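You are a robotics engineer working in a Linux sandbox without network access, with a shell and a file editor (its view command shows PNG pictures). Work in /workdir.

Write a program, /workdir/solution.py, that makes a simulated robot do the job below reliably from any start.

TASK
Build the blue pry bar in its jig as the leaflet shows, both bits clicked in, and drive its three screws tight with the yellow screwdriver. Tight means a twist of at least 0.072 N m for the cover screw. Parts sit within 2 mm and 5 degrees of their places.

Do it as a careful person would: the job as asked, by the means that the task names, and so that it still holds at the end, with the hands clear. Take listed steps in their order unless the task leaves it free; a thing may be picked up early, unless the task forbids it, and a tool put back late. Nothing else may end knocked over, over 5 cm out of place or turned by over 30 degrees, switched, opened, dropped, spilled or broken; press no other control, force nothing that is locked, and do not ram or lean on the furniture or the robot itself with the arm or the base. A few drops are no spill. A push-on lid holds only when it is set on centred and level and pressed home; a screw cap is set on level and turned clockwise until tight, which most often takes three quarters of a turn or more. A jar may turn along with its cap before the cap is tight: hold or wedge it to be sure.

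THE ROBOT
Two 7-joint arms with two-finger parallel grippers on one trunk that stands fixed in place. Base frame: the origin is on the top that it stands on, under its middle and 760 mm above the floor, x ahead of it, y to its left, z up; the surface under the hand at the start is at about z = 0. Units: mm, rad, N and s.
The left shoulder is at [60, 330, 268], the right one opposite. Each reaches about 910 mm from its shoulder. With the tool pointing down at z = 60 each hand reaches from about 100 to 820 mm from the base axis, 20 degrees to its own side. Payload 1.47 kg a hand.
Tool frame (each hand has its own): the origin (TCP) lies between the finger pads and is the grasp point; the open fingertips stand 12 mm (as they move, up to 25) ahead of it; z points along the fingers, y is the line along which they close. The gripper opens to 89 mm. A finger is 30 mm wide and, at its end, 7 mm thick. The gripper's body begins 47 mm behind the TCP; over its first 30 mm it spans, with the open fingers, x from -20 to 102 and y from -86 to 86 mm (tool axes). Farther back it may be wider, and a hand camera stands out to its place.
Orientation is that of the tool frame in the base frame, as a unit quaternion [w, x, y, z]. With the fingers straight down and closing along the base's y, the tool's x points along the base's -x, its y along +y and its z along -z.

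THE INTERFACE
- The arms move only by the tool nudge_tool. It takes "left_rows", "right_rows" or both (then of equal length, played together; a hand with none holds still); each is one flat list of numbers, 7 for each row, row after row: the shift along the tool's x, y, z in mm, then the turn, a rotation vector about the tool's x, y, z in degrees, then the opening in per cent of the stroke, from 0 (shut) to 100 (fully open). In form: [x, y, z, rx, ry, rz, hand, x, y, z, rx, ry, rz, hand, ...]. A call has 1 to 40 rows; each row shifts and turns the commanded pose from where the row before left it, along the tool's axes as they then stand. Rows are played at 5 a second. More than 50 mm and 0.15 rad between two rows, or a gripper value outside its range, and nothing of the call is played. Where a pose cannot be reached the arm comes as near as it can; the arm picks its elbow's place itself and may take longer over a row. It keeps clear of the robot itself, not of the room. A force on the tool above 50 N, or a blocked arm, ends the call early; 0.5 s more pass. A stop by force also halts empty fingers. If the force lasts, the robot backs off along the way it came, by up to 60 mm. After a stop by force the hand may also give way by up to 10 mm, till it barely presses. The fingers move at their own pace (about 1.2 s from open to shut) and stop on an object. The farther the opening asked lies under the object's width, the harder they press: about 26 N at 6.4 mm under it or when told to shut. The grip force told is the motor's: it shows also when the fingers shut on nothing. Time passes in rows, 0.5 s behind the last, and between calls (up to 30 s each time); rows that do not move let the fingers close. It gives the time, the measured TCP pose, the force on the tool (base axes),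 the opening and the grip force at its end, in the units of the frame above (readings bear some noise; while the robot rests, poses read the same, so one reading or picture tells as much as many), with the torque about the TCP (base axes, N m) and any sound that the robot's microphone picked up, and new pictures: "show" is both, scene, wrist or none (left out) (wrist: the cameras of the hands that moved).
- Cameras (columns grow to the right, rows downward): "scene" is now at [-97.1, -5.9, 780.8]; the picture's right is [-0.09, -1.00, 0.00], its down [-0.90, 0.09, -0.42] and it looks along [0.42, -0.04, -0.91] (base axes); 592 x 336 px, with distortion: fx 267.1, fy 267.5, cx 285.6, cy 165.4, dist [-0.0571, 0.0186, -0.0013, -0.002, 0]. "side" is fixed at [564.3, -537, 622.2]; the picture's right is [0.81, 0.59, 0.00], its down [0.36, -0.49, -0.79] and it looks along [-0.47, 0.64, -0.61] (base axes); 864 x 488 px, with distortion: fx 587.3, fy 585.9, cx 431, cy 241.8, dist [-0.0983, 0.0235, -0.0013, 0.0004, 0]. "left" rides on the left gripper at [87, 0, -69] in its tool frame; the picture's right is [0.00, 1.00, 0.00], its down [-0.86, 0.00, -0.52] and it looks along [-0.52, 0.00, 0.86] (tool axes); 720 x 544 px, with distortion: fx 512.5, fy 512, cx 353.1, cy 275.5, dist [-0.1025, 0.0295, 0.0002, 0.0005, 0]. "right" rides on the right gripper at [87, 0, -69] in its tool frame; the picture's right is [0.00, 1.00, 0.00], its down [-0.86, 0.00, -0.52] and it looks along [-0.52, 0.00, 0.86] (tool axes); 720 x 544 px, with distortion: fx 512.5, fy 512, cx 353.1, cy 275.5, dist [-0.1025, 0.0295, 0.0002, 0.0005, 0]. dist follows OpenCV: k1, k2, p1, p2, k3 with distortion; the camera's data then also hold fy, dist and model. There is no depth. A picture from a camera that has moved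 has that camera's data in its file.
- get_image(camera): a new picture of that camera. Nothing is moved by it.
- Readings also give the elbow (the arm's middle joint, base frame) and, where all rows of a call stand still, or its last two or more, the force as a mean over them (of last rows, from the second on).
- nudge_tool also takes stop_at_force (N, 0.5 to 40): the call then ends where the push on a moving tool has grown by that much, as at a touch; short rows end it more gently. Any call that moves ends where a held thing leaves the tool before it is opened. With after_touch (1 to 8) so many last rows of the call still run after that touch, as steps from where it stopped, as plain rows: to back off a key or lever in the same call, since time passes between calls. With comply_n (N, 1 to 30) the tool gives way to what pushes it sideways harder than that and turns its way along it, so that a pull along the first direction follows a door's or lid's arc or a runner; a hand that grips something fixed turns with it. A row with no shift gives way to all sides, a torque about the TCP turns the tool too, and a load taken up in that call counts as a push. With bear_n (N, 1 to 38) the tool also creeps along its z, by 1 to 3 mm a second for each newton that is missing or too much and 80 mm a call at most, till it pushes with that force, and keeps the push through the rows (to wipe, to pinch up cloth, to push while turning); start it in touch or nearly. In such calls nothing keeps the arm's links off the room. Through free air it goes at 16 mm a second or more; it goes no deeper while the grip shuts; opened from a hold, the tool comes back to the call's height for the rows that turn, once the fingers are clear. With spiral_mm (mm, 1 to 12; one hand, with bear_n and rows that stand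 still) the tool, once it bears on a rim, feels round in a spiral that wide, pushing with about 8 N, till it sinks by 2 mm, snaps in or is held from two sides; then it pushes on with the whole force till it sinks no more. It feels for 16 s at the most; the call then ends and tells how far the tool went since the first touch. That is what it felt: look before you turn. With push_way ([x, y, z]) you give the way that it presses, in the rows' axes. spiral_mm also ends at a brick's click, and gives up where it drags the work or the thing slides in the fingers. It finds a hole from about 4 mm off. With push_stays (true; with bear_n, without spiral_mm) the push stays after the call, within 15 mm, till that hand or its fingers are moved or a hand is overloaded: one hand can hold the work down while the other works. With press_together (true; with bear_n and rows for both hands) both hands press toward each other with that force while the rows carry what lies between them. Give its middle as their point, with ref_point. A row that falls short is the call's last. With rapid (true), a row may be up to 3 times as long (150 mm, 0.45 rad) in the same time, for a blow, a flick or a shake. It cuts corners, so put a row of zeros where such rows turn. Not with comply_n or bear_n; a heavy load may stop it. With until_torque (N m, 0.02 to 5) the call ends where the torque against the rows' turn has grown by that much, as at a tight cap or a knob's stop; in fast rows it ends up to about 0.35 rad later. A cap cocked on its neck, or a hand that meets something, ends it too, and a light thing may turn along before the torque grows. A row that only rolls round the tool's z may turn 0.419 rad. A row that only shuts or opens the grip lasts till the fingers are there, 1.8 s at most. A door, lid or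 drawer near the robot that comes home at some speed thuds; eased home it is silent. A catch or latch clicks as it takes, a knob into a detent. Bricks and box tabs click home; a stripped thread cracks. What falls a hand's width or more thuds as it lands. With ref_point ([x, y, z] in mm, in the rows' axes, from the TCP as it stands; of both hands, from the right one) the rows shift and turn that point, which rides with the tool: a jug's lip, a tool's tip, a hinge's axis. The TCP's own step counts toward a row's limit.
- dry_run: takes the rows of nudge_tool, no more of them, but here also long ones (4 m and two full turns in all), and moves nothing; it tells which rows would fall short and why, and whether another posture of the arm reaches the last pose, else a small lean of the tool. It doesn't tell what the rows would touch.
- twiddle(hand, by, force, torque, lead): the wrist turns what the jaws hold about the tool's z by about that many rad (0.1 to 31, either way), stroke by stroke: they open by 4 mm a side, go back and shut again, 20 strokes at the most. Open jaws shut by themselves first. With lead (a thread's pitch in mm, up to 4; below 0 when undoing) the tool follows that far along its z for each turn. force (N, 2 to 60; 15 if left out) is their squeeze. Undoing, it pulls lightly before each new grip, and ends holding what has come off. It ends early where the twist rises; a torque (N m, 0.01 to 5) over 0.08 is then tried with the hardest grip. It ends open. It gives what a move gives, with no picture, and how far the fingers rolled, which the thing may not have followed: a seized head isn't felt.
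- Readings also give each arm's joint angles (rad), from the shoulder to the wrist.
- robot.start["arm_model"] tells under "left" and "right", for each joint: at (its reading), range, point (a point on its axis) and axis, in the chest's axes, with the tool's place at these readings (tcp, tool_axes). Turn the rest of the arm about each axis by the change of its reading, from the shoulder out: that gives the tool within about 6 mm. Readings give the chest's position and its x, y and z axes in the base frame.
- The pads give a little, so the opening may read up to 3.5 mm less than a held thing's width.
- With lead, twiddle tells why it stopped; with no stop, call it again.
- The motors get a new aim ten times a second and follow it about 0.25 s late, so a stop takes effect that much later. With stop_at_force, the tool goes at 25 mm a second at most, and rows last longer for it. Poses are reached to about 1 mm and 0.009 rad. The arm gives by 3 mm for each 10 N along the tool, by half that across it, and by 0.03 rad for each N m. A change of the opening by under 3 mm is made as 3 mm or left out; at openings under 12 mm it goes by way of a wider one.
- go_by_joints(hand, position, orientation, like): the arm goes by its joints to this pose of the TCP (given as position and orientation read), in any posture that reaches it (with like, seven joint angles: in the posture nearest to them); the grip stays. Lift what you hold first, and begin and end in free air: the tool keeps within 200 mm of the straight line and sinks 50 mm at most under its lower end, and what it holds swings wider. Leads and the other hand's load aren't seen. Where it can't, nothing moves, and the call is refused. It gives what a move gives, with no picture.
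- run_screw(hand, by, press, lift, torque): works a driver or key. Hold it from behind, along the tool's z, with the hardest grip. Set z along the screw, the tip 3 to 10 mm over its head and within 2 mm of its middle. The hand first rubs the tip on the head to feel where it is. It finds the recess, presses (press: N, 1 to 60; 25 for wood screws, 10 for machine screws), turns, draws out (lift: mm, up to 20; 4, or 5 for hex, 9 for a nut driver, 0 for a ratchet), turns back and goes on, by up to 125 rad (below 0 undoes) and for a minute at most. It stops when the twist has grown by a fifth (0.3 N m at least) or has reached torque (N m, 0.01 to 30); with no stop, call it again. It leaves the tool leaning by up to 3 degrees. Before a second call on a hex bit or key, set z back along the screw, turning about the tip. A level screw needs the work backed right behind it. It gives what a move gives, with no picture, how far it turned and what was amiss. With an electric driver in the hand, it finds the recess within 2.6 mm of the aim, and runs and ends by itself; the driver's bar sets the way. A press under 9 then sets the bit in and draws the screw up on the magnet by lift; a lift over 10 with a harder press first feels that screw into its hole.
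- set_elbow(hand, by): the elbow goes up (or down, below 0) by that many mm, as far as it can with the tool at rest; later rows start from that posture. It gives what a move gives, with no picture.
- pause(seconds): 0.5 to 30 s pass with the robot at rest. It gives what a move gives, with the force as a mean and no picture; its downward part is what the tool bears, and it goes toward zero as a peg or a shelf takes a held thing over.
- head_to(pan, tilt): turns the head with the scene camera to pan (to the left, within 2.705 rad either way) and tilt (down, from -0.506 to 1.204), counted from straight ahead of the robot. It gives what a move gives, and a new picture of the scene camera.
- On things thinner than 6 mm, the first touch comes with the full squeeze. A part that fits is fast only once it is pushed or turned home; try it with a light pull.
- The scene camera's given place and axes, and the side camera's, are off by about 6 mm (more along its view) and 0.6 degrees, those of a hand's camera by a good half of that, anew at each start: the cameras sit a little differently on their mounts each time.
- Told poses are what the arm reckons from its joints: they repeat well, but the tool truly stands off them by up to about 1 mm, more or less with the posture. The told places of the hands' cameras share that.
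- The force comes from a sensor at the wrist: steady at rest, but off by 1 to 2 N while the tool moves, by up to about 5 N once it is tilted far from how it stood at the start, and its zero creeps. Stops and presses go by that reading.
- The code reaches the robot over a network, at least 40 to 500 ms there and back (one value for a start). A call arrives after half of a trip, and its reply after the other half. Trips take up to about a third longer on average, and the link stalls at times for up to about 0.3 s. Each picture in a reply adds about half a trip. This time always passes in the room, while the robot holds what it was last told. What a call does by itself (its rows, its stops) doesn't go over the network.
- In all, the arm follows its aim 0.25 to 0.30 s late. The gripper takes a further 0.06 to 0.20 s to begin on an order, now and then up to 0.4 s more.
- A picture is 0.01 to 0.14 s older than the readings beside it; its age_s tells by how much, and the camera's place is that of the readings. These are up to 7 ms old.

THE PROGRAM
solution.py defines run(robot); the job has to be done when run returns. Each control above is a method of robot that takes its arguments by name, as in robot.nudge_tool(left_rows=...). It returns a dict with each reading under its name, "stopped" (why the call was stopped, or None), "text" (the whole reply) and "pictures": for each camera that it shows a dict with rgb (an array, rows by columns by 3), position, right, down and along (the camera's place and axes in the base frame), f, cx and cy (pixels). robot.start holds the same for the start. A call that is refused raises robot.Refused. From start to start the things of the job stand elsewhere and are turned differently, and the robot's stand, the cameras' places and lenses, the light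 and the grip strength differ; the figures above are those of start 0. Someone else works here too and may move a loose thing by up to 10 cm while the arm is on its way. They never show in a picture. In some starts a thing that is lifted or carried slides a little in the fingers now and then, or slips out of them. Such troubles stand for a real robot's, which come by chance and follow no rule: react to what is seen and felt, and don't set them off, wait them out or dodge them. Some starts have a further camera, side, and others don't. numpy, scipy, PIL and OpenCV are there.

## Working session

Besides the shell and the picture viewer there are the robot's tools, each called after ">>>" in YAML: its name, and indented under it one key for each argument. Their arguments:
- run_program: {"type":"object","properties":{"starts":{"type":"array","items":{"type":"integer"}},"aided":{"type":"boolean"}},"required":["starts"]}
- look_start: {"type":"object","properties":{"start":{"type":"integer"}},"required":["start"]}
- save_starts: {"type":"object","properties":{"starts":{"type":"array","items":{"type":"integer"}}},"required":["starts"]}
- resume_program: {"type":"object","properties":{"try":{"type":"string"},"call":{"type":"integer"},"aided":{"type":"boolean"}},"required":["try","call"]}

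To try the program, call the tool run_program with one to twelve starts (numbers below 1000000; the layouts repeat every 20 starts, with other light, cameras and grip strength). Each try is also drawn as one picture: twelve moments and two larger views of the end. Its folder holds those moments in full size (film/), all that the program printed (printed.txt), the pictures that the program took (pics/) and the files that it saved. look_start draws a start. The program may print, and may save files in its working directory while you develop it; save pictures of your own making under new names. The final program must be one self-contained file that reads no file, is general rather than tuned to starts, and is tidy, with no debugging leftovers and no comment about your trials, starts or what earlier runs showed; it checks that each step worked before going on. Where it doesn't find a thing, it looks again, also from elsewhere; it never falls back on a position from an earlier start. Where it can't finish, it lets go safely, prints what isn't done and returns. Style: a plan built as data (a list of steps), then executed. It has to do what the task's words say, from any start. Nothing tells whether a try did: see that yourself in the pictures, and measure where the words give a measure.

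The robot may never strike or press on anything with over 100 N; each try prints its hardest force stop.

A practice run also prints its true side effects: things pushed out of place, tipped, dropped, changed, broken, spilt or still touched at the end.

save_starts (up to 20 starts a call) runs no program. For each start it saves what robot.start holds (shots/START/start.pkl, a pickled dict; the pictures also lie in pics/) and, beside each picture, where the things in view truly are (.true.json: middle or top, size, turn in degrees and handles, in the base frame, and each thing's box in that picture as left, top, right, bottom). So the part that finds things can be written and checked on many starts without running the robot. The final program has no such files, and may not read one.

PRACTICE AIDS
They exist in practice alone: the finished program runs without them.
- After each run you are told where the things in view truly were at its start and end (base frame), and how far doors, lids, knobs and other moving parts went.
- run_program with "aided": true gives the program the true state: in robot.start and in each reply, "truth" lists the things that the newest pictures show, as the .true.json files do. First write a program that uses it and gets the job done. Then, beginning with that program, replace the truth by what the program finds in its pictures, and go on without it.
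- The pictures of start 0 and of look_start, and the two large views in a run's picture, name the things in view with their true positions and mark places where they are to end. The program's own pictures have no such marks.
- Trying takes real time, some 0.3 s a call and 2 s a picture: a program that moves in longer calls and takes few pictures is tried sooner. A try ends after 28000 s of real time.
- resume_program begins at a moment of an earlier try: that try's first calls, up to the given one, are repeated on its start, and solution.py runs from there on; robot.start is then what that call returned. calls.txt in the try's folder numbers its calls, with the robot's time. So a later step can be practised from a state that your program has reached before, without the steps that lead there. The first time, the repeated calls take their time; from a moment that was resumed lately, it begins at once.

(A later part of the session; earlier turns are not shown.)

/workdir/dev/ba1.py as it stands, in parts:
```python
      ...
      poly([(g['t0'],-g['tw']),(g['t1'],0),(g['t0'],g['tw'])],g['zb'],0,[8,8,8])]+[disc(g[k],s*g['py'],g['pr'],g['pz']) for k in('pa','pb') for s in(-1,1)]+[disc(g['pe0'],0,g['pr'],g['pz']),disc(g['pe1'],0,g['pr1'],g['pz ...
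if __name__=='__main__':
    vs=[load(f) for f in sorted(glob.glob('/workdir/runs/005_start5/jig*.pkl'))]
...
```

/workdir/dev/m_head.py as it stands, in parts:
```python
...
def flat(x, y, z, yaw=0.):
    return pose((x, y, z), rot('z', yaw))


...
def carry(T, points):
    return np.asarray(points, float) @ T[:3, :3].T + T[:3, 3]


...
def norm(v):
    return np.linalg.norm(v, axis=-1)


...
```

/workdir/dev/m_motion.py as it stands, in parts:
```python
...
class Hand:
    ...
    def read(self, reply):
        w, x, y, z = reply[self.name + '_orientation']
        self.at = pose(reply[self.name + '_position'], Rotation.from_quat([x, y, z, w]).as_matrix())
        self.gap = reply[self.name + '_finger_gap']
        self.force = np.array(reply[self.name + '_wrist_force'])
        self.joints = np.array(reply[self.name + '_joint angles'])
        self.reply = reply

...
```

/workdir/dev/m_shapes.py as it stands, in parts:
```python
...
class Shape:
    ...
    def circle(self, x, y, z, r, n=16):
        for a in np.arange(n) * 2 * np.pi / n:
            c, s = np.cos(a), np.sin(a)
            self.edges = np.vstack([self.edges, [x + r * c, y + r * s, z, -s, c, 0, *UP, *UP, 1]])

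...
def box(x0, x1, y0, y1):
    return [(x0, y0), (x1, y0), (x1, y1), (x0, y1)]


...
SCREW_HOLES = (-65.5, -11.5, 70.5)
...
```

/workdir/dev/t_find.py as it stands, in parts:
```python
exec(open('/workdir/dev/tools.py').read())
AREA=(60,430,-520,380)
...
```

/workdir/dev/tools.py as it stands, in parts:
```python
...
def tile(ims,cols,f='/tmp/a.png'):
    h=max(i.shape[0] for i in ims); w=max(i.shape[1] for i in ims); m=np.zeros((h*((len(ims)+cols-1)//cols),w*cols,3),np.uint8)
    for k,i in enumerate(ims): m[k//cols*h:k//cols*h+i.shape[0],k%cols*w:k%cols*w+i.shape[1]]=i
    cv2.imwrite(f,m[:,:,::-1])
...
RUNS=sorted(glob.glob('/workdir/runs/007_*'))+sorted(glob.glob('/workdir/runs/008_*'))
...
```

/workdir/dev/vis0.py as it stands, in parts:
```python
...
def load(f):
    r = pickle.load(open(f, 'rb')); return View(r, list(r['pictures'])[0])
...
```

```bash
cd /workdir; cat dev/m_find.py dev/m_motion.py
```

```text
# ---------------------------------------------------------------- finding things

def ramp(v, low, high):
    return ((v - low) / (high - low)).clip(0, 1)


def hues(rgb, tint):
    """Red over green, yellow over blue, and how much yellower than halfway from wood to brass the pixels are."""
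    r, g, b = np.moveaxis(np.log(rgb + 4), -1, 0)
    rosy, warm = r - g - tint[0], (r + g) / 2 - b - tint[1]
    return rosy, warm, .36 * np.tanh(warm / .92) - rosy


def tint_of(views):
    """The camera's colour cast, from pictures of the dark bench with the wooden board on it."""
    rgb = np.vstack([v.smooth[:340:3, ::3].reshape(-1, 3) for v in views])
    tint = np.median(hues(rgb, (.1, .2))[:2], 1)
    rosy, warm, brassy = hues(rgb, tint)
    wood = (warm > .4) & (abs(brassy + .05) < .13) & (rgb.max(1) > 100)
    if wood.sum() > 300:
        tint[0] -= np.median(brassy[wood]) + .05
    return tint


def colours(rgb, tint):
    """For each colour's name, how well these pixels show it (0 to 1)."""
    rosy, warm, brassy = hues(rgb, tint)
    lit = ramp(rgb.max(-1), 30, 55)
    return {'blue': lit * ramp(-warm, .15, .35) * ramp(-rosy, .08, .22),
            'red': lit * ramp(rosy - .5 * warm, .1, .25) * ramp(rosy, .1, .25),
            'green': lit * ramp(-rosy, .06, .16) * ramp(warm, -.2, -.05),
            'yellow': lit * ramp(warm, .35, .6) * ramp(brassy, .03, .08) * ramp(rosy, -.1, 0),
            'gold': lit * ramp(warm, .15, .35) * ramp(brassy, -.035, .015) * ramp(rosy, -.1, 0),
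            'grey': ramp(rgb.max(-1), 50, 85) * ramp(-abs(warm), -.45, -.25) * ramp(-abs(rosy), -.25, -.15)}


def agreement(shares, names):
    """One score from the shares of each group of spots that show their colour."""
    weights = np.array([.4 if name.startswith('not') else 1. for name in names])
    return np.exp(np.tensordot(weights / weights.sum(), np.log(.1 + .9 * np.array(shares)), 1))


def colour_score(view, shape, T, others=()):
    shares = []
    for name, spots in shape.spots:
        points = carry(T, spots)
        has = colours(pick(view.smooth, view.project(points)[None])[0], view.tint)[name.split()[-1]]
        shares.append(np.where(view.sees(points, others), 1 - has if name.startswith('not') else has, .5).mean())
    return float(agreement(shares, [name for name, _ in shape.spots]))


def plan_view(view, area, z, grain):
    """The picture as seen from straight above on the level z: places, pixels, and which of them are in view."""
    x0, x1, y0, y1 = area
    places = np.stack(np.broadcast_arrays(np.arange(x0, x1, grain)[:, None], np.arange(y0, y1, grain), z), -1)
    coarse = places[::4, ::4]
    seen = view.sees(coarse.reshape(-1, 3)).reshape(coarse.shape[:2]).repeat(4, 0).repeat(4, 1)
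    return places, pick(view.smooth, view.project(places)), seen[:places.shape[0], :places.shape[1]]


def distinct(ranked, count, gap, twist=25):
    """The first so many of these (score, pose) that are not near a better one."""
    kept = []
    for score, T in ranked:
        if all(norm((T - K)[:2, 3]) > gap or angle(T[:3, 0], K[:3, 0]) > twist for _, K in kept):
            kept.append((score, T))
            if len(kept) == count:
                break
    return kept


def by_colour(view, shape, area, level, count):
    """Level poses at which the shape's colours match the picture best."""
    names, spots = zip(*shape.spots)
    reach = norm(np.vstack(spots)[:, :2]).max()
    grain, anchor = (1. if reach > 40 else .5), spots[0][len(spots[0]) // 2]
    places, rgb, seen = plan_view(view, area, level + anchor[2], grain)
    maps, rim = colours(rgb, view.tint), int(2.2 * reach / grain)
    stride = 3 if names[0] == 'blue' else 2
    seeds = np.argwhere((maps[names[0]] * seen)[::stride, ::stride] > .4) * stride
    maps = {name: np.pad(np.where(seen, maps[name.split()[-1]], .5), rim, constant_values=.5) for name in set(names)}
    yaws = np.arange(0, 360, np.degrees(2.5 * grain / reach))
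    scores = np.zeros((len(yaws), len(seeds)))
    for i, yaw in enumerate(yaws):
        shares = []
        for name, points in shape.spots:
            cells = seeds[:, None] + rim + np.rint(((points - anchor) @ rot('z', yaw).T)[:, :2] / grain).astype(int)
            has = maps[name][cells[..., 0], cells[..., 1]].mean(1)
            shares.append(1 - has if name.startswith('not') else has)
        scores[i] = agreement(shares, names)
    best = zip(*np.unravel_index(np.argsort(-scores, None)[:1500], scores.shape))
    return distinct(((scores[i, j], flat(*places[tuple(seeds[j])], yaws[i]) @ pose(-anchor)) for i, j in best), count, 6)


def settle(view, shape, T, others=(), slack=4., depth=8.):
    """Fits the shape to the picture from a rough pose; gives a score and the pose."""
    centre = shape.corners.mean(0)
    reach = norm(shape.corners - centre).max()
    sight = view.camera[:3, 3] - carry(T, centre)
    pixel = norm(sight) / view.focus[0]
    spread = int(np.clip(round(slack / pixel / 3), 1, 4))
    step = 1.3 * spread * pixel
    swing = np.degrees(step / reach)
    grid = offsets((slack, step), (slack, step), None, None, None, (min(3 * swing, 12), swing))
    stride = step * norm(sight) / reach
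    tries = [view.search(shape, pose(unit(sight) * d) @ T, grid, spread, others)
             for d in (steps(depth, stride) if depth > stride / 2 else [0])]
    start = max(tries, key=lambda t: t[1])[0]
    T, share = refine([view], shape, start, (5, 5, 3, 1.5, 1.5, 5), others, (spread + 2, 3, 2, 2))
    return share * colour_score(view, shape, T, others), T


def find_shape(view, shape, area, levels, others=()):
    """Poses that the shape may have in the picture, as (score, pose), the best first."""
    rough = [T for z in levels for score, T in by_colour(view, shape, area, z, 6) if score > .45]
    return distinct(sorted((settle(view, shape, T, others) for T in rough), key=lambda t: -t[0]), 4, 6)


def find_heads(view, area, z):
    """Bright, grey discs of the size of a screw's head at about the height z, as (score, pose), the best first."""
    grain = .4
    places, rgb, seen = plan_view(view, area, z, grain)
    light = np.log(rgb[..., 2] + 15)

    def ring(image, radius):
        shifts = radius / grain * np.c_[np.cos(np.arange(16) * np.pi / 8), np.sin(np.arange(16) * np.pi / 8)]
        return np.array([cv2.warpAffine(image, np.c_[np.eye(2), s], image.shape[::-1], borderMode=cv2.BORDER_REPLICATE)
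                         for s in shifts])
    rim = np.maximum(ring(light, 3.1), ring(light, 3.7))
    round_ = np.sort(ramp(rim - np.minimum(ring(light, 4.7), ring(light, 5.3)), 0, .5), 0)[:12].mean(0)
    recess = ramp(rim.mean(0) - np.sort(ring(light, 1.9), 0)[:5].mean(0), -.05, .2)
    grey = ring(colours(rgb, view.tint)['grey'].astype(np.float32), 3.2).mean(0)
    score = cv2.GaussianBlur(round_ * recess * grey * seen, (0, 0), 1.)
    peaks = np.argwhere((score == cv2.dilate(score, np.ones((15, 15), np.uint8))) & (score > .15))
    return sorted(((float(score[i, j]), pose(places[i, j] - 15 * UP)) for i, j in peaks), key=lambda t: -t[0])


# ---------------------------------------------------------------- moving a hand

class Trouble(Exception):
    """A step did not work."""


FLIP = np.diag([1., -1., -1.])
SHOULDERS = {'left': np.array([60., 330., 268.]), 'right': np.array([60., -330., 268.])}
MOUNT = pose((87, 0, -69), rot('y', -31.17) @ rot('z', 90))
STROKE = 88.9


def pointing_down(yaw, lean=0.):
    """Tool axes with the camera toward yaw; lean swings the fingers toward that side."""
    return rot('z', yaw) @ rot('y', -lean) @ FLIP


def heading(R):
    """The yaw of pointing_down that is nearest to these tool axes."""
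    _, _, z, w = Rotation.from_matrix(R @ FLIP).as_quat()
    return wrap(np.degrees(2 * np.arctan2(z, w)))


class Hand:
    """One arm. Rows count from the commanded pose, which is not told, so it is kept here as aim."""

    def __init__(self, robot, name):
        self.robot, self.name, self.shoulder = robot, name, SHOULDERS[name]
        self.side = 1 if name == 'left' else -1
        self.mount, self.tint, self.opening = MOUNT, np.zeros(2), STROKE
        self.read(robot.start)
        self.aim, self.doubt = self.at, .1

    def read(self, reply):
        w, x, y, z = reply[self.name + '_orientation']
        self.at = pose(reply[self.name + '_position'], Rotation.from_quat([x, y, z, w]).as_matrix())
        self.gap = reply[self.name + '_finger_gap']
        self.force = np.array(reply[self.name + '_wrist_force'])
        self.joints = np.array(reply[self.name + '_joint angles'])
        self.reply = reply

    def radius(self, p):
        return float(norm((p - self.shoulder)[:2]))

    def twist(self, T):
        """How far the camera's side is turned from pointing away from the shoulder."""
        return wrap(heading(T[:3, :3]) - bearing(T[:3, 3] - self.shoulder))

    def room(self, *poses):
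        """About how many mm the arm has to spare at the worst of these poses."""
        wrists = [T[:3, 3] - 247 * T[:3, 2] for T in poses]
        return min(min(self.radius(T[:3, 3]) - 215, 715 - self.radius(w), 2 * (168 - abs(self.twist(T))),
                       640 - np.hypot(self.radius(w) - 76, w[2] - self.shoulder[2])) for T, w in zip(poses, wrists))

    def posture(self, T):
        """Joint angles near those that reach T with the elbow up."""
        out = T[:3, 3] - 247 * T[:3, 2] - self.shoulder
        r, z = norm(out[:2]) - 76, out[2]
        d = np.clip(np.hypot(r, z), 150, 640)
        lift = np.pi / 2 - np.arctan2(z, r) - np.arccos((297.7 ** 2 + d * d - 351.2 ** 2) / (2 * 297.7 * d)) - .177
        bend = np.arccos((d * d - 297.7 ** 2 - 351.2 ** 2) / (2 * 297.7 * 351.2)) + .4
        roll = np.radians(np.clip(self.twist(T), -170, 170))
        return [float(a) for a in (-self.side * np.radians(bearing(out)), lift, 0, bend, 0, np.pi - lift - bend, self.side * roll)]

    def path(self, A, B, step=45., swing=8.):
        """Poses on the straight way from A to B, turning the way round that the wrist allows."""
        ends = [bearing(T[:3, 3] - self.shoulder) + self.twist(T) for T in (A, B)]
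        first, last = (rot('z', -h) @ T[:3, :3] for h, T in zip(ends, (A, B)))
        tilt, shift = turn_of(last @ first.T), B[:3, 3] - A[:3, 3]
        n = int(np.ceil(max(1, norm(shift) / step, (abs(ends[1] - ends[0]) + norm(tilt)) / swing)))
        return [pose(A[:3, 3] + shift * t, rot('z', ends[0] + (ends[1] - ends[0]) * t) @ turn(tilt * t) @ first)
                for t in np.arange(1, n + 1) / n]

    def rows(self, start, poses):
        rows = []
        for T in poses:
            D = inv(start) @ T
            rows += [*D[:3, 3], *turn_of(D[:3, :3]), 100 * self.opening / STROKE]
            start = T
        return {self.name + '_rows': [float(v) for v in rows]}

    def play(self, poses, free=True, **options):
        """Plays up to 40 poses and says whether the last was reached; free means that nothing is touched."""
        start, goal = self.aim, poses[-1]
        self.read(self.robot.nudge_tool(**self.rows(start, poses), **options))
        miss = self.at[:3, 3] - goal[:3, 3]
        twisted = turn_of(self.at[:3, :3] @ goal[:3, :3].T)
        if self.reply['stopped'] or 'out of reach' in self.reply['text']:
            way = unit(goal[:3, 3] - start[:3, 3])
            on_line = pose(goal[:3, 3] + way * (miss @ way), goal[:3, :3])
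            straight = norm(on_line[:3, 3] - self.at[:3, 3]) < 1.5 and norm(twisted) < 1
            self.aim, self.doubt = (on_line if straight else self.at), .3
            return False
        self.aim = goal
        travel = norm(goal[:3, 3] - start[:3, 3])
        if free and travel > 1:
            self.doubt += (.0015 * travel) ** 2
            gain = self.doubt / (self.doubt + .15)
            self.doubt *= 1 - gain
            self.aim = pose(goal[:3, 3] + gain * miss, turn(.25 * twisted) @ goal[:3, :3])
        return True

    def go(self, *goals, step=45., swing=8., **options):
        """Goes through these poses in straight lines."""
        poses = []
        for goal in goals:
            poses += self.path(poses[-1] if poses else self.aim, goal, step, swing)
        poses.append(poses[-1])
        while poses:
            part, poses = poses[:40], poses[40:]
            if not self.play(part, **({} if poses else options)):
                raise Trouble(f'the {self.name} hand stopped short: {self.reply["stopped"] or "out of reach"}')

    def feel(self, goal, force, step=1.2):
        """Goes slowly toward goal until it touches something; gives how many mm short it stopped."""
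        self.play((self.path(self.aim, goal, step) + [goal])[-40:], False, stop_at_force=force)
        return float(norm(self.aim[:3, 3] - goal[:3, 3]))

    def swing_to(self, T):
        """Goes to T by the joints, elbow up; for high, free air only."""
        x, y, z, w = Rotation.from_matrix(T[:3, :3]).as_quat()
        self.read(self.robot.go_by_joints(hand=self.name, position=[float(v) for v in T[:3, 3]],
                                          orientation=[float(v) for v in (w, x, y, z)], like=self.posture(T)))
        self.aim, self.doubt = self.at, .3

    def grip(self, opening, **options):
        self.opening = opening
        self.play([self.aim] * 2, **options)

    def view(self):
        return View(self.reply['pictures'][self.name], self.at, self.gap, self.mount, self.tint)

    def look(self, *goals):
        self.go(*goals or [self.aim], show='wrist')
        return self.view()
```

```bash
cd /workdir; cat dev/m_job.py dev/logwrap.py dev/tools.py
```

```text
# ---------------------------------------------------------------- the job

class Part:
    """How a part is handled.

    seat: its pose in the bar's frame; onto: the thing that it is lined up with; hold: where the fingertips go, in
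    its own frame; width: what they grip; drop: how far over its seat it is let go; lead: how far over its seat it
    may first touch.
    """

    def __init__(self, kind, seat, onto, hold, width, drop, lead):
        self.kind, self.shape, self.seat, self.onto = kind, SHAPES[kind], seat, onto
        self.hold, self.width, self.drop, self.lead = hold, width, drop, lead

    def grasp(self, yaw):
        return pose((self.hold[0], 0, self.hold[1] + finger_reach(self.width)), pointing_down(yaw))


PARTS = {
    'back plate': Part('back plate', flat(0, 0, 0), 'jig', (0, -1.5), 22, 0., 7.5),
    'core': Part('core', flat(0, 0, 3), 'back plate', (8, 1), 22, 0., 12),
    'red bit': Part('red bit', flat(POCKETS[0], 0, 7.2), 'core', (-3, -2), 7.3, 4.2, 5),
    'green bit': Part('green bit', flat(POCKETS[1], 0, 7.2, 180), 'core', (-3, -2), 7.3, 4.2, 5),
    'cover plate': Part('cover plate', flat(0, 0, 9), 'core', (0, -1.5), 22, 2., 6),
    'clip': Part('clip', flat(PINS[0], 0, 12), 'cover plate', (14, 1), 12, 0., 3),
    'rear screw': Part('screw', flat(SCREW_HOLES[0], 0, 3), 'cover plate', (0, 11), 9, 3., 10.5),
    'middle screw': Part('screw', flat(SCREW_HOLES[1], 0, 3), 'cover plate', (0, 11), 9, 3., 9),
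    'front screw': Part('screw', flat(SCREW_HOLES[2], 0, 3), 'cover plate', (0, 11), 9, 3., 9),
}
BAR = pose((-13.4, 0, 22))
BENCH = (60, 420, -520, 380)
LEVELS = {'jig': [0], 'screwdriver': [15.5]}
TRAVEL = 105.


def at_height(T, z):
    return raised(T, z - T[2, 3])


def levelled(T):
    return flat(*T[:3, 3], bearing(T[:3, 0]))


def around(T, reach):
    return (T[0, 3] - reach, min(T[0, 3] + reach, BENCH[1]), T[1, 3] - reach, T[1, 3] + reach)


class Job:
    def __init__(self, robot):
        self.robot = robot
        self.left, self.right = Hand(robot, 'left'), Hand(robot, 'right')
        self.hand, self.surveyed = None, []
        self.jig, self.built = None, {}

    # ---- hands

    def park(self, hand):
        hand.go(at_height(hand.aim, max(hand.aim[2, 3], 260)))
        hand.swing_to(pose(hand.shoulder + [78, 290 * hand.side, 62], pointing_down(75 * hand.side)))

    def use(self, hand):
        """Parks the other hand and brings this one over the bench."""
        if hand is self.hand:
            return
        self.park(self.left if hand is self.right else self.right)
        self.hand = hand
        hand.go(at_height(hand.aim, max(hand.aim[2, 3], 330)))
        hand.swing_to(pose((290, 100 * hand.side, 320), pointing_down(180, 25)))
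        if hand.mount is MOUNT:
            self.survey()

    def travel(self, T):
        """Poses that lead to T over everything on the bench."""
        aim = self.hand.aim
        return at_height(aim, max(aim[2, 3], TRAVEL)), at_height(T, max(T[2, 3], TRAVEL)), T

    # ---- looking

    def survey(self):
        hand = self.hand
        hand.opening = STROKE
        hand.go(at_height(hand.aim, max(hand.aim[2, 3], 200)))
        views = [hand.look(pose((290, y * hand.side - 35, 320), pointing_down(180, 25))) for y in (210, 30, -150)]
        if hand.mount is MOUNT:
            hand.mount, share = calibrate(views)
            hand.tint = tint_of(views)
            dbg('calibrated', hand.name, share, inv(MOUNT) @ hand.mount)
            for view in views:
                view.camera, view.tint = view.tool @ hand.mount, hand.tint
        self.surveyed = views

    def assembly(self):
        """The jig with all that is in it, as one shape."""
        shape = Shape()
        shape.spots = SHAPES['jig'].spots
        shape.add(SHAPES['jig'], np.eye(4))
        for name, T in self.built.items():
            shape.add(PARTS[name].shape, T)
        return shape

    def candidates(self, kind, views, area, others=()):
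        if kind == 'screw':
            found = [f for view in views for f in find_heads(view, area, 21)]
        else:
            shape = self.assembly() if kind == 'jig' else SHAPES[kind]
            found = [f for view in views for f in find_shape(view, shape, area, LEVELS.get(kind, [13]), others)]
        return distinct(sorted(found, key=lambda f: -f[0]), 8, 6)

    def find_jig(self):
        self.use(self.right)
        score, T = self.candidates('jig', self.surveyed, BENCH)[0]
        self.jig = at_height(levelled(T), 0)
        dbg('jig', score, T)

    def see_work(self, view, onto, others=()):
        """Finds the jig again near its last place; gives the bar's frame as the thing onto shows it."""
        whole = self.assembly()
        T = view.search(whole, self.jig, offsets((4, .7), (4, .7), None, None, None, (1.5, .5)), 2, others)[0]
        self.jig, share = refine([view], whole, T, (3, 3, 1.5, .2, .2, 2), others)
        dbg('  jig', share, self.jig)
        if onto == 'jig':
            return self.jig @ BAR
        rest = [(SHAPES['jig'], self.jig)] + [(PARTS[n].shape, self.jig @ T) for n, T in self.built.items() if n != onto]
        T, share = refine([view], PARTS[onto].shape, self.jig @ self.built[onto], (.7, .7, .3, .1, .1, .5), [*others, *rest], (3, 2, 2))
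        self.built[onto] = inv(self.jig) @ T
        dbg('  onto', share, inv(BAR) @ self.built[onto])
        return T @ inv(PARTS[onto].seat)

    # ---- parts

    def choose(self, part, T):
        """The hand and the grasp, in the part's frame, that serve best for taking it at T and setting it in."""
        seat = self.jig @ BAR @ part.seat
        ways = [(hand, part.grasp(yaw)) for hand in (self.left, self.right) for yaw in (0, 180)]
        return max(ways, key=lambda w: min(w[0].room(T @ w[1], seat @ w[1]), 45) + 10 * (w[0] is self.hand))

    def take(self, name):
        part = PARTS[name]
        found = self.candidates(part.kind, self.surveyed, BENCH)
        if part.kind == 'screw':
            found = [f for f in found if all(norm((f[1] - U)[:2, 3]) > 12 for U in self.used)]
        score, T = found[0]
        if part.kind == 'screw':
            T = flat(*T[:3, 3], 90)
        dbg(name, 'survey', score, T)
        hand, grasp = self.choose(part, T)
        self.use(hand)
        dbg('  hand', hand.name, heading((T @ grasp)[:3, :3]), hand.room(T @ grasp, self.jig @ BAR @ part.seat @ grasp))
        hand.opening = STROKE
        vantages = [at_height(levelled(T) @ grasp @ pose((10 if part.width > 20 else -30, y, 0)), TRAVEL) for y in (-40, 40)]
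        first = hand.look(*self.travel(max(vantages, key=hand.room)))
        found = self.candidates(part.kind, [first], around(T, 110))
        if part.kind == 'screw':
            found = sorted(found, key=lambda f: norm((f[1] - T)[:2, 3]))
            found = [(s, flat(*F[:3, 3], 90)) for s, F in found]
        score, T = found[0]
        dbg('  first', score, T)
        hand.opening = part.width + 20
        second = hand.look(raised(levelled(T) @ grasp, 35))
        sight = unit(first.camera[:3, 3] - T[:3, 3])
        tries = [refine([first, second], part.shape, pose(sight * d) @ T, (3, 3, 3, 1, .01, 3) if part.kind != 'screw' else (3, 3, 3, .01, .01, .01)) for d in steps(8, 2)]
        T, share = max(tries, key=lambda t: t[1])
        dbg('  second', share, T)
        self.used.append(T)
        T = levelled(T)
        hand.opening = part.width + 10
        hand.go(raised(T @ grasp, 14))
        short = hand.feel(T @ grasp, 4)
        held = inv(hand.at) @ T
        hand.grip(0, free=False)
        dbg('  gripped', short, hand.gap, hand.force, inv(grasp @ held))
        hand.go(raised(hand.aim, 15), step=5)
        held[1, 3] = 0
        return held

    def see_held(self, view, part, held):
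        T = view.search(part.shape, view.tool @ held, offsets((3, .4), None, None, None, None, None), 2)[0]
        T, share = refine([view], part.shape, T, (3, .5, .5, .5, 1, 1) if part.kind != 'screw' else (1, 1, .3, .5, .5, .01))
        dbg('  held', share, inv(held) @ inv(view.tool) @ T, self.hand.gap)
        return inv(view.tool) @ T

    def set_in(self, name, held):
        part, hand = PARTS[name], self.hand
        goal = self.jig @ BAR @ part.seat @ inv(held)
        peeks = [raised(goal @ pose((0, y, 0)), 40) for y in (-38, 38)]
        view = hand.look(*self.travel(max(peeks, key=hand.room)))
        held = self.see_held(view, part, held)
        bar = self.see_work(view, part.onto, [(part.shape, view.tool @ held)])
        goal = bar @ part.seat @ inv(held)
        view = hand.look(raised(goal, 40), raised(goal, part.lead + 4))
        dbg('  hover off', inv(raised(goal, part.lead + 4)) @ hand.at)
        short = hand.feel(raised(goal, part.drop - 1), 3.5)
        dbg('  short', short, hand.force, hand.reply['stopped'], inv(goal) @ hand.at)
        hand.grip(part.width + 8, free=False, show='wrist')
        hand.go(raised(hand.aim, 20), step=7)
        hand.opening = STROKE
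        view = hand.look(raised(goal, 55))
        self.built[name] = inv(self.jig) @ bar @ part.seat
        self.see_work(view, part.onto)
        rest = [(SHAPES['jig'], self.jig)] + [(PARTS[n].shape, self.jig @ T) for n, T in self.built.items() if n != name]
        T, share = refine([view], part.shape, self.jig @ self.built[name], (1, 1, 2, 1, 1, 2), rest)
        dbg('  placed', share, inv(self.jig @ self.built[name]) @ T)

    def fit(self, name):
        self.set_in(name, self.take(name))


def dbg(*items):
    def text(v):
        if isinstance(v, np.ndarray) and v.shape == (4, 4):
            return '[%s|%s]' % (' '.join('%.1f' % x for x in v[:3, 3]), ' '.join('%.1f' % x for x in Rotation.from_matrix(v[:3, :3]).as_euler('xyz', degrees=True)))
        return '%.2f' % v if isinstance(v, float) else str(v)
    print('#%d' % LOG.n, *map(text, items))


def run(robot):
    job = Job(robot)
    job.used = []
    job.find_jig()
    for name in ('back plate', 'core', 'red bit', 'green bit'):
        job.fit(name)


# ---- dev logging
import pickle as _pk
class _Log:
    def __init__(s, robot):
        s._r = robot; s.start = robot.start; s.Refused = robot.Refused; s.n = 0; s.f = open('replies.txt', 'w')
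    def __getattr__(s, name):
        fn = getattr(s._r, name)
        def call(**kw):
            s.n += 1
            brief = {k: (v if 'rows' not in k else '%d rows, last %s' % (len(v) // 7, np.round(v[-7:], 1).tolist())) for k, v in kw.items()}
            s.f.write('#%d %s %s\n' % (s.n, name, brief))
            try:
                r = fn(**kw)
            except s.Refused as e:
                s.f.write('REFUSED %s\n' % e); s.f.flush(); raise
            s.f.write(r['text'] + '\n'); s.f.flush()
            if r.get('pictures'):
                d = dict(r); d['pictures'] = {c: dict(p, rgb=cv2.imencode('.png', p['rgb'])[1]) for c, p in r['pictures'].items()}
                d['mounts'] = {h.name: h.mount for h in _HANDS}; d['tints'] = {h.name: h.tint for h in _HANDS}
                _pk.dump(d, open('v%03d.pkl' % s.n, 'wb'))
            if 'truth' in r: s.truth = r['truth'] or s.truth
            return r
        return call
_HANDS = []
_init0 = Hand.__init__
def _init(self, *a):
    _init0(self, *a); _HANDS.append(self)
Hand.__init__ = _init
_run0 = run
def run(robot):
    r = _Log(robot); r.truth = robot.start.get('truth')
    globals()['LOG'] = r
    _run0(r)
import pickle,glob,os,sys,json,time
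D='/workdir/dev/'
for m in ['m_head','m_shapes','m_vision','m_find','m_motion','m_job']:
    if os.path.exists(D+m+'.py'): exec(compile(open(D+m+'.py').read(),D+m+'.py','exec'))
MOUNT0=pose((87,0,-69),rot('y',-31.17)@rot('z',90))
def told(p):
    U,_,Vt=np.linalg.svd(np.array([p['right'],p['down'],p['along']]).T); return pose(p['position'],U@Vt)
def oldview(f,cam=None,gap=88.9):
    r=pickle.load(open(f,'rb')); p=list(r['pictures'].values())[0]
    v=View(p,told(p)@inv(MOUNT0),gap,MOUNT0,np.zeros(2))
    if cam is not None: v.camera=cam
    return v
def overlay(v,items,scale=2,crop=None,gamma=1):
    im=cv2.resize((255*(v.rgb/255.)**gamma).astype(np.uint8),None,fx=scale,fy=scale,interpolation=cv2.INTER_CUBIC); allu=[]
    for k,(S,T) in enumerate(items):
        P,Tn=v.edges(S,T,[o for j,o in enumerate(items) if j!=k])
        if not len(P): continue
        uv,n=v.normals(T,P,Tn); a,st=v.seek(uv,n,2)
        for u,ok in zip(uv,(abs(a)<1)&(st>7)):
            cv2.circle(im,tuple(int(x) for x in np.round(((u+.5)*scale-.5)*16)),18,(0,255,0) if ok else (255,0,255),-1,cv2.LINE_AA,4)
        allu.append(uv)
    if crop is not None and allu:
        u=np.vstack(allu)*scale; c=(u.min(0)+u.max(0))/2; w,h=crop
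        x0=int(np.clip(c[0]-w/2,0,max(0,im.shape[1]-w))); y0=int(np.clip(c[1]-h/2,0,max(0,im.shape[0]-h))); im=im[y0:y0+h,x0:x0+w]
    return im
def tile(ims,cols,f='/tmp/a.png'):
    h=max(i.shape[0] for i in ims); w=max(i.shape[1] for i in ims); m=np.zeros((h*((len(ims)+cols-1)//cols),w*cols,3),np.uint8)
    for k,i in enumerate(ims): m[k//cols*h:k//cols*h+i.shape[0],k%cols*w:k%cols*w+i.shape[1]]=i
    cv2.imwrite(f,m[:,:,::-1])
def label(im,t):
    im=np.ascontiguousarray(im); cv2.putText(im,t,(4,14),0,.5,(255,255,255),1,cv2.LINE_AA); return im
def show(T): return '[%s | %s]'%(' '.join('%.2f'%x for x in T[:3,3]),' '.join('%.2f'%x for x in Rotation.from_matrix(T[:3,:3]).as_euler('xyz',degrees=True)))
def runviews(d):
    out=[]
    for f in sorted(glob.glob(d+'/v*.pkl')):
        r=pickle.load(open(f,'rb'))
        for c,p in r['pictures'].items():
            if c not in('left','right'): continue
            p=dict(p,rgb=cv2.imdecode(p['rgb'],1))
            w,x,y,z=r[c+'_orientation']; T=pose(r[c+'_position'],Rotation.from_quat([x,y,z,w]).as_matrix())
            v=View(p,T,r[c+'_finger_gap'],r['mounts'][c],r.get('tints',{}).get(c,np.zeros(2))); v.hand=c; v.n=int(f[-7:-4]); v.told=told(p); v.reply=r; out.append(v)
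    return out
def small(im,s): return cv2.resize(im,None,fx=s,fy=s,interpolation=cv2.INTER_AREA)
RUNS=sorted(glob.glob('/workdir/runs/007_*'))+sorted(glob.glob('/workdir/runs/008_*'))
TN={'pry bar jig':('jig',0,0),'pry bar back plate':('back plate',0,0),'pry bar core':('core',13.5,0),'pry bar cover plate':('cover plate',0,0),'pocket clip':('clip',8.4,0),'red banded bit':('red bit',0,3.2),'green banded bit':('green bit',0,3.2),'cover screw':('screw',0,0)}
def truthposes(truth):
    out={}
    for t in truth:
        if t['name'] in TN:
            n,dx,dz=TN[t['name']]
            T=flat(*t['centre'][:2],t['foot_top_z'][0]+dz,t['yaw']+180*(n=='green bit'))@pose((-dx,0,0))
            if n=='screw': out.setdefault('screws',[]).append(T)
            else: out[n]=T
        elif t['name']=='cross screwdriver' and t['size'][0]>195:
            out['screwdriver']=flat(*t['centre'][:2],15.5,t['yaw'])@pose((-102,0,0))
    return out
def runtruth(d):
    tr=json.load(open(d+'/truth.json')); out=truthposes(tr)
    for f in sorted(glob.glob(d+'/v*.pkl')):
        o=truthposes(pickle.load(open(f,'rb')).get('truth') or [])
        for k,v in o.items():
            if k not in out or (k=='screws' and len(v)>len(out[k])): out[k]=v
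    return out
def calviews(d):
    M=pickle.load(open('/workdir/dev/mounts.pkl','rb')); V=runviews(d)
    for v in V: v.camera=v.tool@M[d,v.hand]; v.tint=tint_of([u for u in V if u.hand==v.hand][:2])
    return V
def scatter(sets,xr,yr,size=(700,600),grid=.5):
    im=np.full((size[1],size[0],3),255,np.uint8); f=lambda x,y:(int((x-xr[0])/(xr[1]-xr[0])*size[0]),int((yr[1]-y)/(yr[1]-yr[0])*size[1]))
    for x in np.arange(np.ceil(xr[0]/grid)*grid,xr[1],grid): cv2.line(im,f(x,yr[0]),f(x,yr[1]),(220,220,220)); cv2.putText(im,'%.1f'%x,f(x,yr[0]+.02),0,.4,(0,0,0))
    for y in np.arange(np.ceil(yr[0]/grid)*grid,yr[1],grid): cv2.line(im,f(xr[0],y),f(xr[1],y),(220,220,220)); cv2.putText(im,'%.1f'%y,f(xr[0],y),0,.4,(0,0,0))
    cols=[(255,0,0),(0,160,0),(0,0,255),(255,160,0),(160,0,200),(0,190,190),(120,70,0),(255,0,200),(0,0,0),(150,150,150),(140,220,0)]
    for k,(n,(x,y)) in enumerate(sets.items()):
        for a,b in zip(x,y): cv2.circle(im,f(a,b),1,cols[k%11],-1)
        cv2.putText(im,n,(40,16+15*k),0,.5,cols[k%11])
    return im

def overviews(V): return [v for v in V if v.tool[2,3]>300 and angle(v.tool[:3,2],-UP)>20][:4]
```

View /workdir/start0/pics/000_side.png

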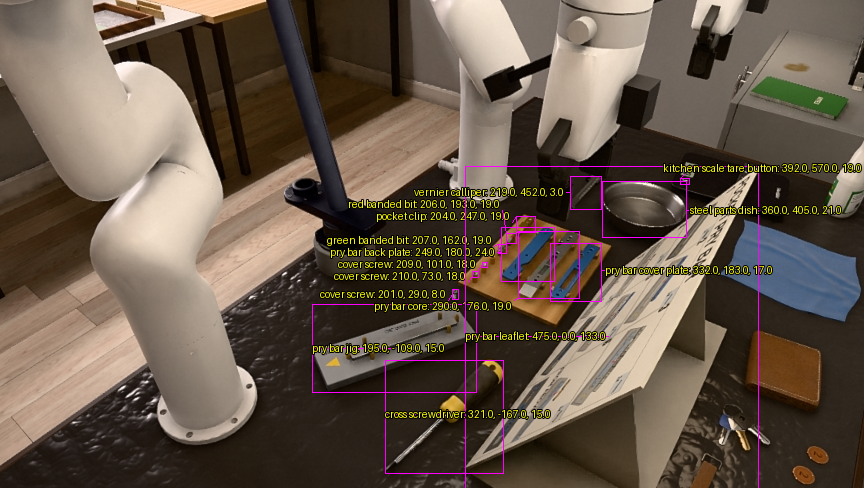

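View /workdir/start0/pics/000_scene.png

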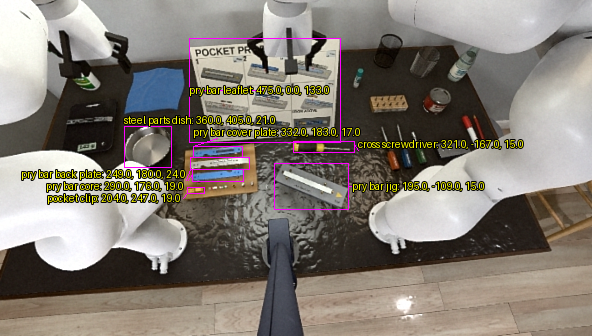

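```bash
cd /workdir; ls runs; cat shots/0/*/000_scene.true.json 2>/dev/null | head -150 || true; ls shots/0 shots/0/pics; ls runs/009* | head -30
```

```text
002_start0
003_start0
004_start0
005_start5
006_start0
006_start1
007_start0
007_start1
007_start2
007_start3
007_start4
007_start5
007_start6
007_start7
007_start8
007_start9
008_start30
008_start31
008_start32
008_start33
008_start34
008_start35
008_start36
008_start37
008_start38
008_start39
009_start5
010_start5
011_start10
{"time_s": 0.0, "things": [{"name": "pry bar jig", "centre": [195.0, -109.0, 15.0], "size": [220.0, 66.0, 29.0], "yaw": -118.0, "tilt": 0, "foot_top_z": [0.0, 29.0], "box": [274, 163, 348, 209]}, {"name": "pry bar back plate", "centre": [249.0, 180.0, 24.0], "size": [159.0, 22.0, 15.0], "yaw": 92.0, "tilt": 0, "foot_top_z": [16.0, 31.0], "box": [192, 169, 243, 181]}, {"name": "pry bar core", "centre": [290.0, 176.0, 19.0], "size": [186.0, 22.0, 6.0], "yaw": -88.0, "tilt": 0, "foot_top_z": [16.0, 22.0], "box": [190, 157, 249, 169]}, {"name": "pry bar cover plate", "centre": [332.0, 183.0, 17.0], "size": [159.0, 22.0, 3.0], "yaw": -88.0, "tilt": 0, "foot_top_z": [16.0, 19.0], "box": [193, 146, 242, 157]}, {"name": "pocket clip", "centre": [204.0, 247.0, 19.0], "size": [53.0, 12.0, 6.0], "yaw": -88.0, "tilt": 0, "foot_top_z": [16.0, 22.0], "box": [187, 187, 204, 193]}, {"name": "red banded bit", "centre": [206.0, 193.0, 19.0], "size": [25.0, 7.0, 6.0], "yaw": -88.0, "tilt": 0, "foot_top_z": [16.0, 22.0]}, {"name": "green banded bit", "centre": [207.0, 162.0, 19.0], "size": [25.0, 7.0, 6.0], "yaw": -88.0, "tilt": 0, "foot_top_z": [16.0, 22.0]}, {"name": "cover screw", "centre": [201.0, 29.0, 8.0], "size": [9.0, 9.0, 16.0], "yaw": -154.0, "tilt": 0, "foot_top_z": [0.0, 16.0]}, {"name": "cover screw",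 "centre": [209.0, 101.0, 18.0], "size": [9.0, 9.0, 16.0], "yaw": -88.0, "tilt": 0, "foot_top_z": [10.0, 26.0]}, {"name": "cover screw", "centre": [210.0, 73.0, 18.0], "size": [9.0, 9.0, 16.0], "yaw": -88.0, "tilt": 0, "foot_top_z": [10.0, 26.0]}, {"name": "pry bar leaflet", "centre": [475.0, 0.0, 133.0], "size": [420.0, 193.0, 265.0], "yaw": -90.0, "tilt": 0, "foot_top_z": [0.0, 265.0], "box": [189, 38, 340, 142]}, {"name": "steel parts dish", "centre": [360.0, 405.0, 21.0], "size": [150.0, 146.0, 42.0], "yaw": -90.0, "tilt": 0, "foot_top_z": [0.0, 42.0], "box": [124, 126, 171, 167]}, {"name": "cross screwdriver", "centre": [321.0, -167.0, 15.0], "size": [204.0, 34.0, 31.0], "yaw": -97.0, "tilt": 0, "foot_top_z": [0.0, 31.0], "handles": [[328.0, -111.0, 15.0]], "box": [293, 141, 354, 152]}, {"name": "kitchen scale tare button", "centre": [392.0, 570.0, 19.0], "handles": [[392.0, 570.0, 21.0]], "moves": "slides", "axis": [0.0, 0.0, -1.0], "now": -0.0, "shut_open": [0.0, 2.0]}, {"name": "tip-end screw", "centre": [491.0, 588.0, 25.0], "size": [7.0, 7.0, 9.0], "yaw": -88.0, "tilt": 0, "foot_top_z": [21.0, 30.0]}, {"name": "vernier calliper", "centre": [219.0, 452.0, 3.0], "size": [164.0, 47.0, 3.0], "yaw": -90.0, "tilt": 1, "foot_top_z": [0.0, 7.0]}]}shots/0:
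pics
start.pkl

shots/0/pics:
000_left.json
000_left.png
000_left.true.json
000_right.json
000_right.png
000_right.true.json
000_scene.json
000_scene.png
000_scene.true.json
000_side.json
000_side.png
000_side.true.json
calls.txt
film
film.png
pics
printed.txt
replies.txt
solution.py
v006.pkl
v007.pkl
v008.pkl
v014.pkl
v015.pkl
v016.pkl
v017.pkl
v018.pkl
v023.pkl
```

```bash
cd /workdir; cat > dev/lay.py <<'E'
exec(open('/workdir/dev/tools.py').read())
def alltruth(k):
    out=[]
    for f in glob.glob('/workdir/shots/%d/pics/*.true.json'%k):
        for t in json.load(open(f))['things']:
            if not any(u['name']==t['name'] and norm(np.array(u['centre'])-t['centre'])<3 for u in out): out.append(t)
    d=RUNS[k]
    tr=json.load(open(d+'/truth.json'))
    for f in sorted(glob.glob(d+'/v*.pkl')): tr+=pickle.load(open(f,'rb')).get('truth') or []
    for t in tr:
        if not any(u['name']==t['name'] and norm(np.array(u['centre'])-t['centre'])<5 for u in out): out.append(t)
    return out
if __name__=='__main__':
    L=[alltruth(k) for k in range(20)]
    pickle.dump(L,open('/workdir/dev/layouts.pkl','wb'))
    ims=[]
    for k,tr in enumerate(L):
        s=.38; im=np.full((200,400,3),255,np.uint8)
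        f=lambda p:(int(200-p[1]*s),int(190-p[0]*s))
        for c in [(60,330),(60,-330)]:
            cv2.circle(im,f(c),int(63*s),(0,0,0),1); cv2.circle(im,f(c),int(185*s),(255,150,150),1)
        cv2.circle(im,f((0,0)),int(45*s),(0,0,0),1); cv2.circle(im,f((0,0)),int(128*s),(255,150,150),1)
        for t in tr:
            if 'size' not in t: continue
            T=flat(*t['centre'],t['yaw']); a,b=t['size'][0]/2,t['size'][1]/2
            col=(0,0,255) if 'plate' in t['name'] else (255,0,0) if 'jig' in t['name'] else (200,150,0) if 'driver' in t['name'] else (255,0,255) if 'screw' in t['name'] else (90,90,90)
            cv2.polylines(im,[np.array([f(p) for p in carry(T,[(*q,0) for q in box(-a,a,-b,b)])])],True,col,1)
            if 'jig' in t['name']:
                for x in SCREW_HOLES: cv2.circle(im,f(carry(T@BAR,(x,0,0))),2,(255,0,0),-1)
            if t['name']=='pry bar core':
                cv2.polylines(im,[np.array([f(p) for p in carry(T,[(*q,0) for q in box(-104,126,-107,57)])])],True,(0,160,0),1)
        cv2.putText(im,str(k),(5,195),0,.6,(0,0,0),1); cv2.rectangle(im,(0,0),(399,199),(200,200,200))
        ims.append(im)
    tile(ims,4)
E
python3 dev/lay.py; python3 - <<'E'
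import pickle
L=pickle.load(open('/workdir/dev/layouts.pkl','rb'))
print(sorted({t['name'] for l in L for t in l}))
E
```

```text
['bunch of keys', 'calliper slide', 'coin', 'cover screw', 'cross bit', 'cross screwdriver', 'flat bit', 'flat screwdriver', 'green banded bit', 'kitchen scale', 'kitchen scale tare button', 'magnetic bit handle', 'marker pen', 'parts board', 'pocket clip', 'pocket pry bar', 'polishing cloth', 'pry bar back plate', 'pry bar core', 'pry bar cover plate', 'pry bar jig', 'pry bar leaflet', 'red banded bit', 'screw test block', 'size eight star bit', 'size fifteen star bit', 'size ten star bit', 'steel parts dish', 'threadlocker cap', 'threadlocker stick', 'three millimetre hex bit', 'tin lid', 'tip-end screw', 'torch', 'two and a half millimetre hex bit', 'two millimetre hex bit', 'vernier calliper', 'wallet', 'wristwatch']
```

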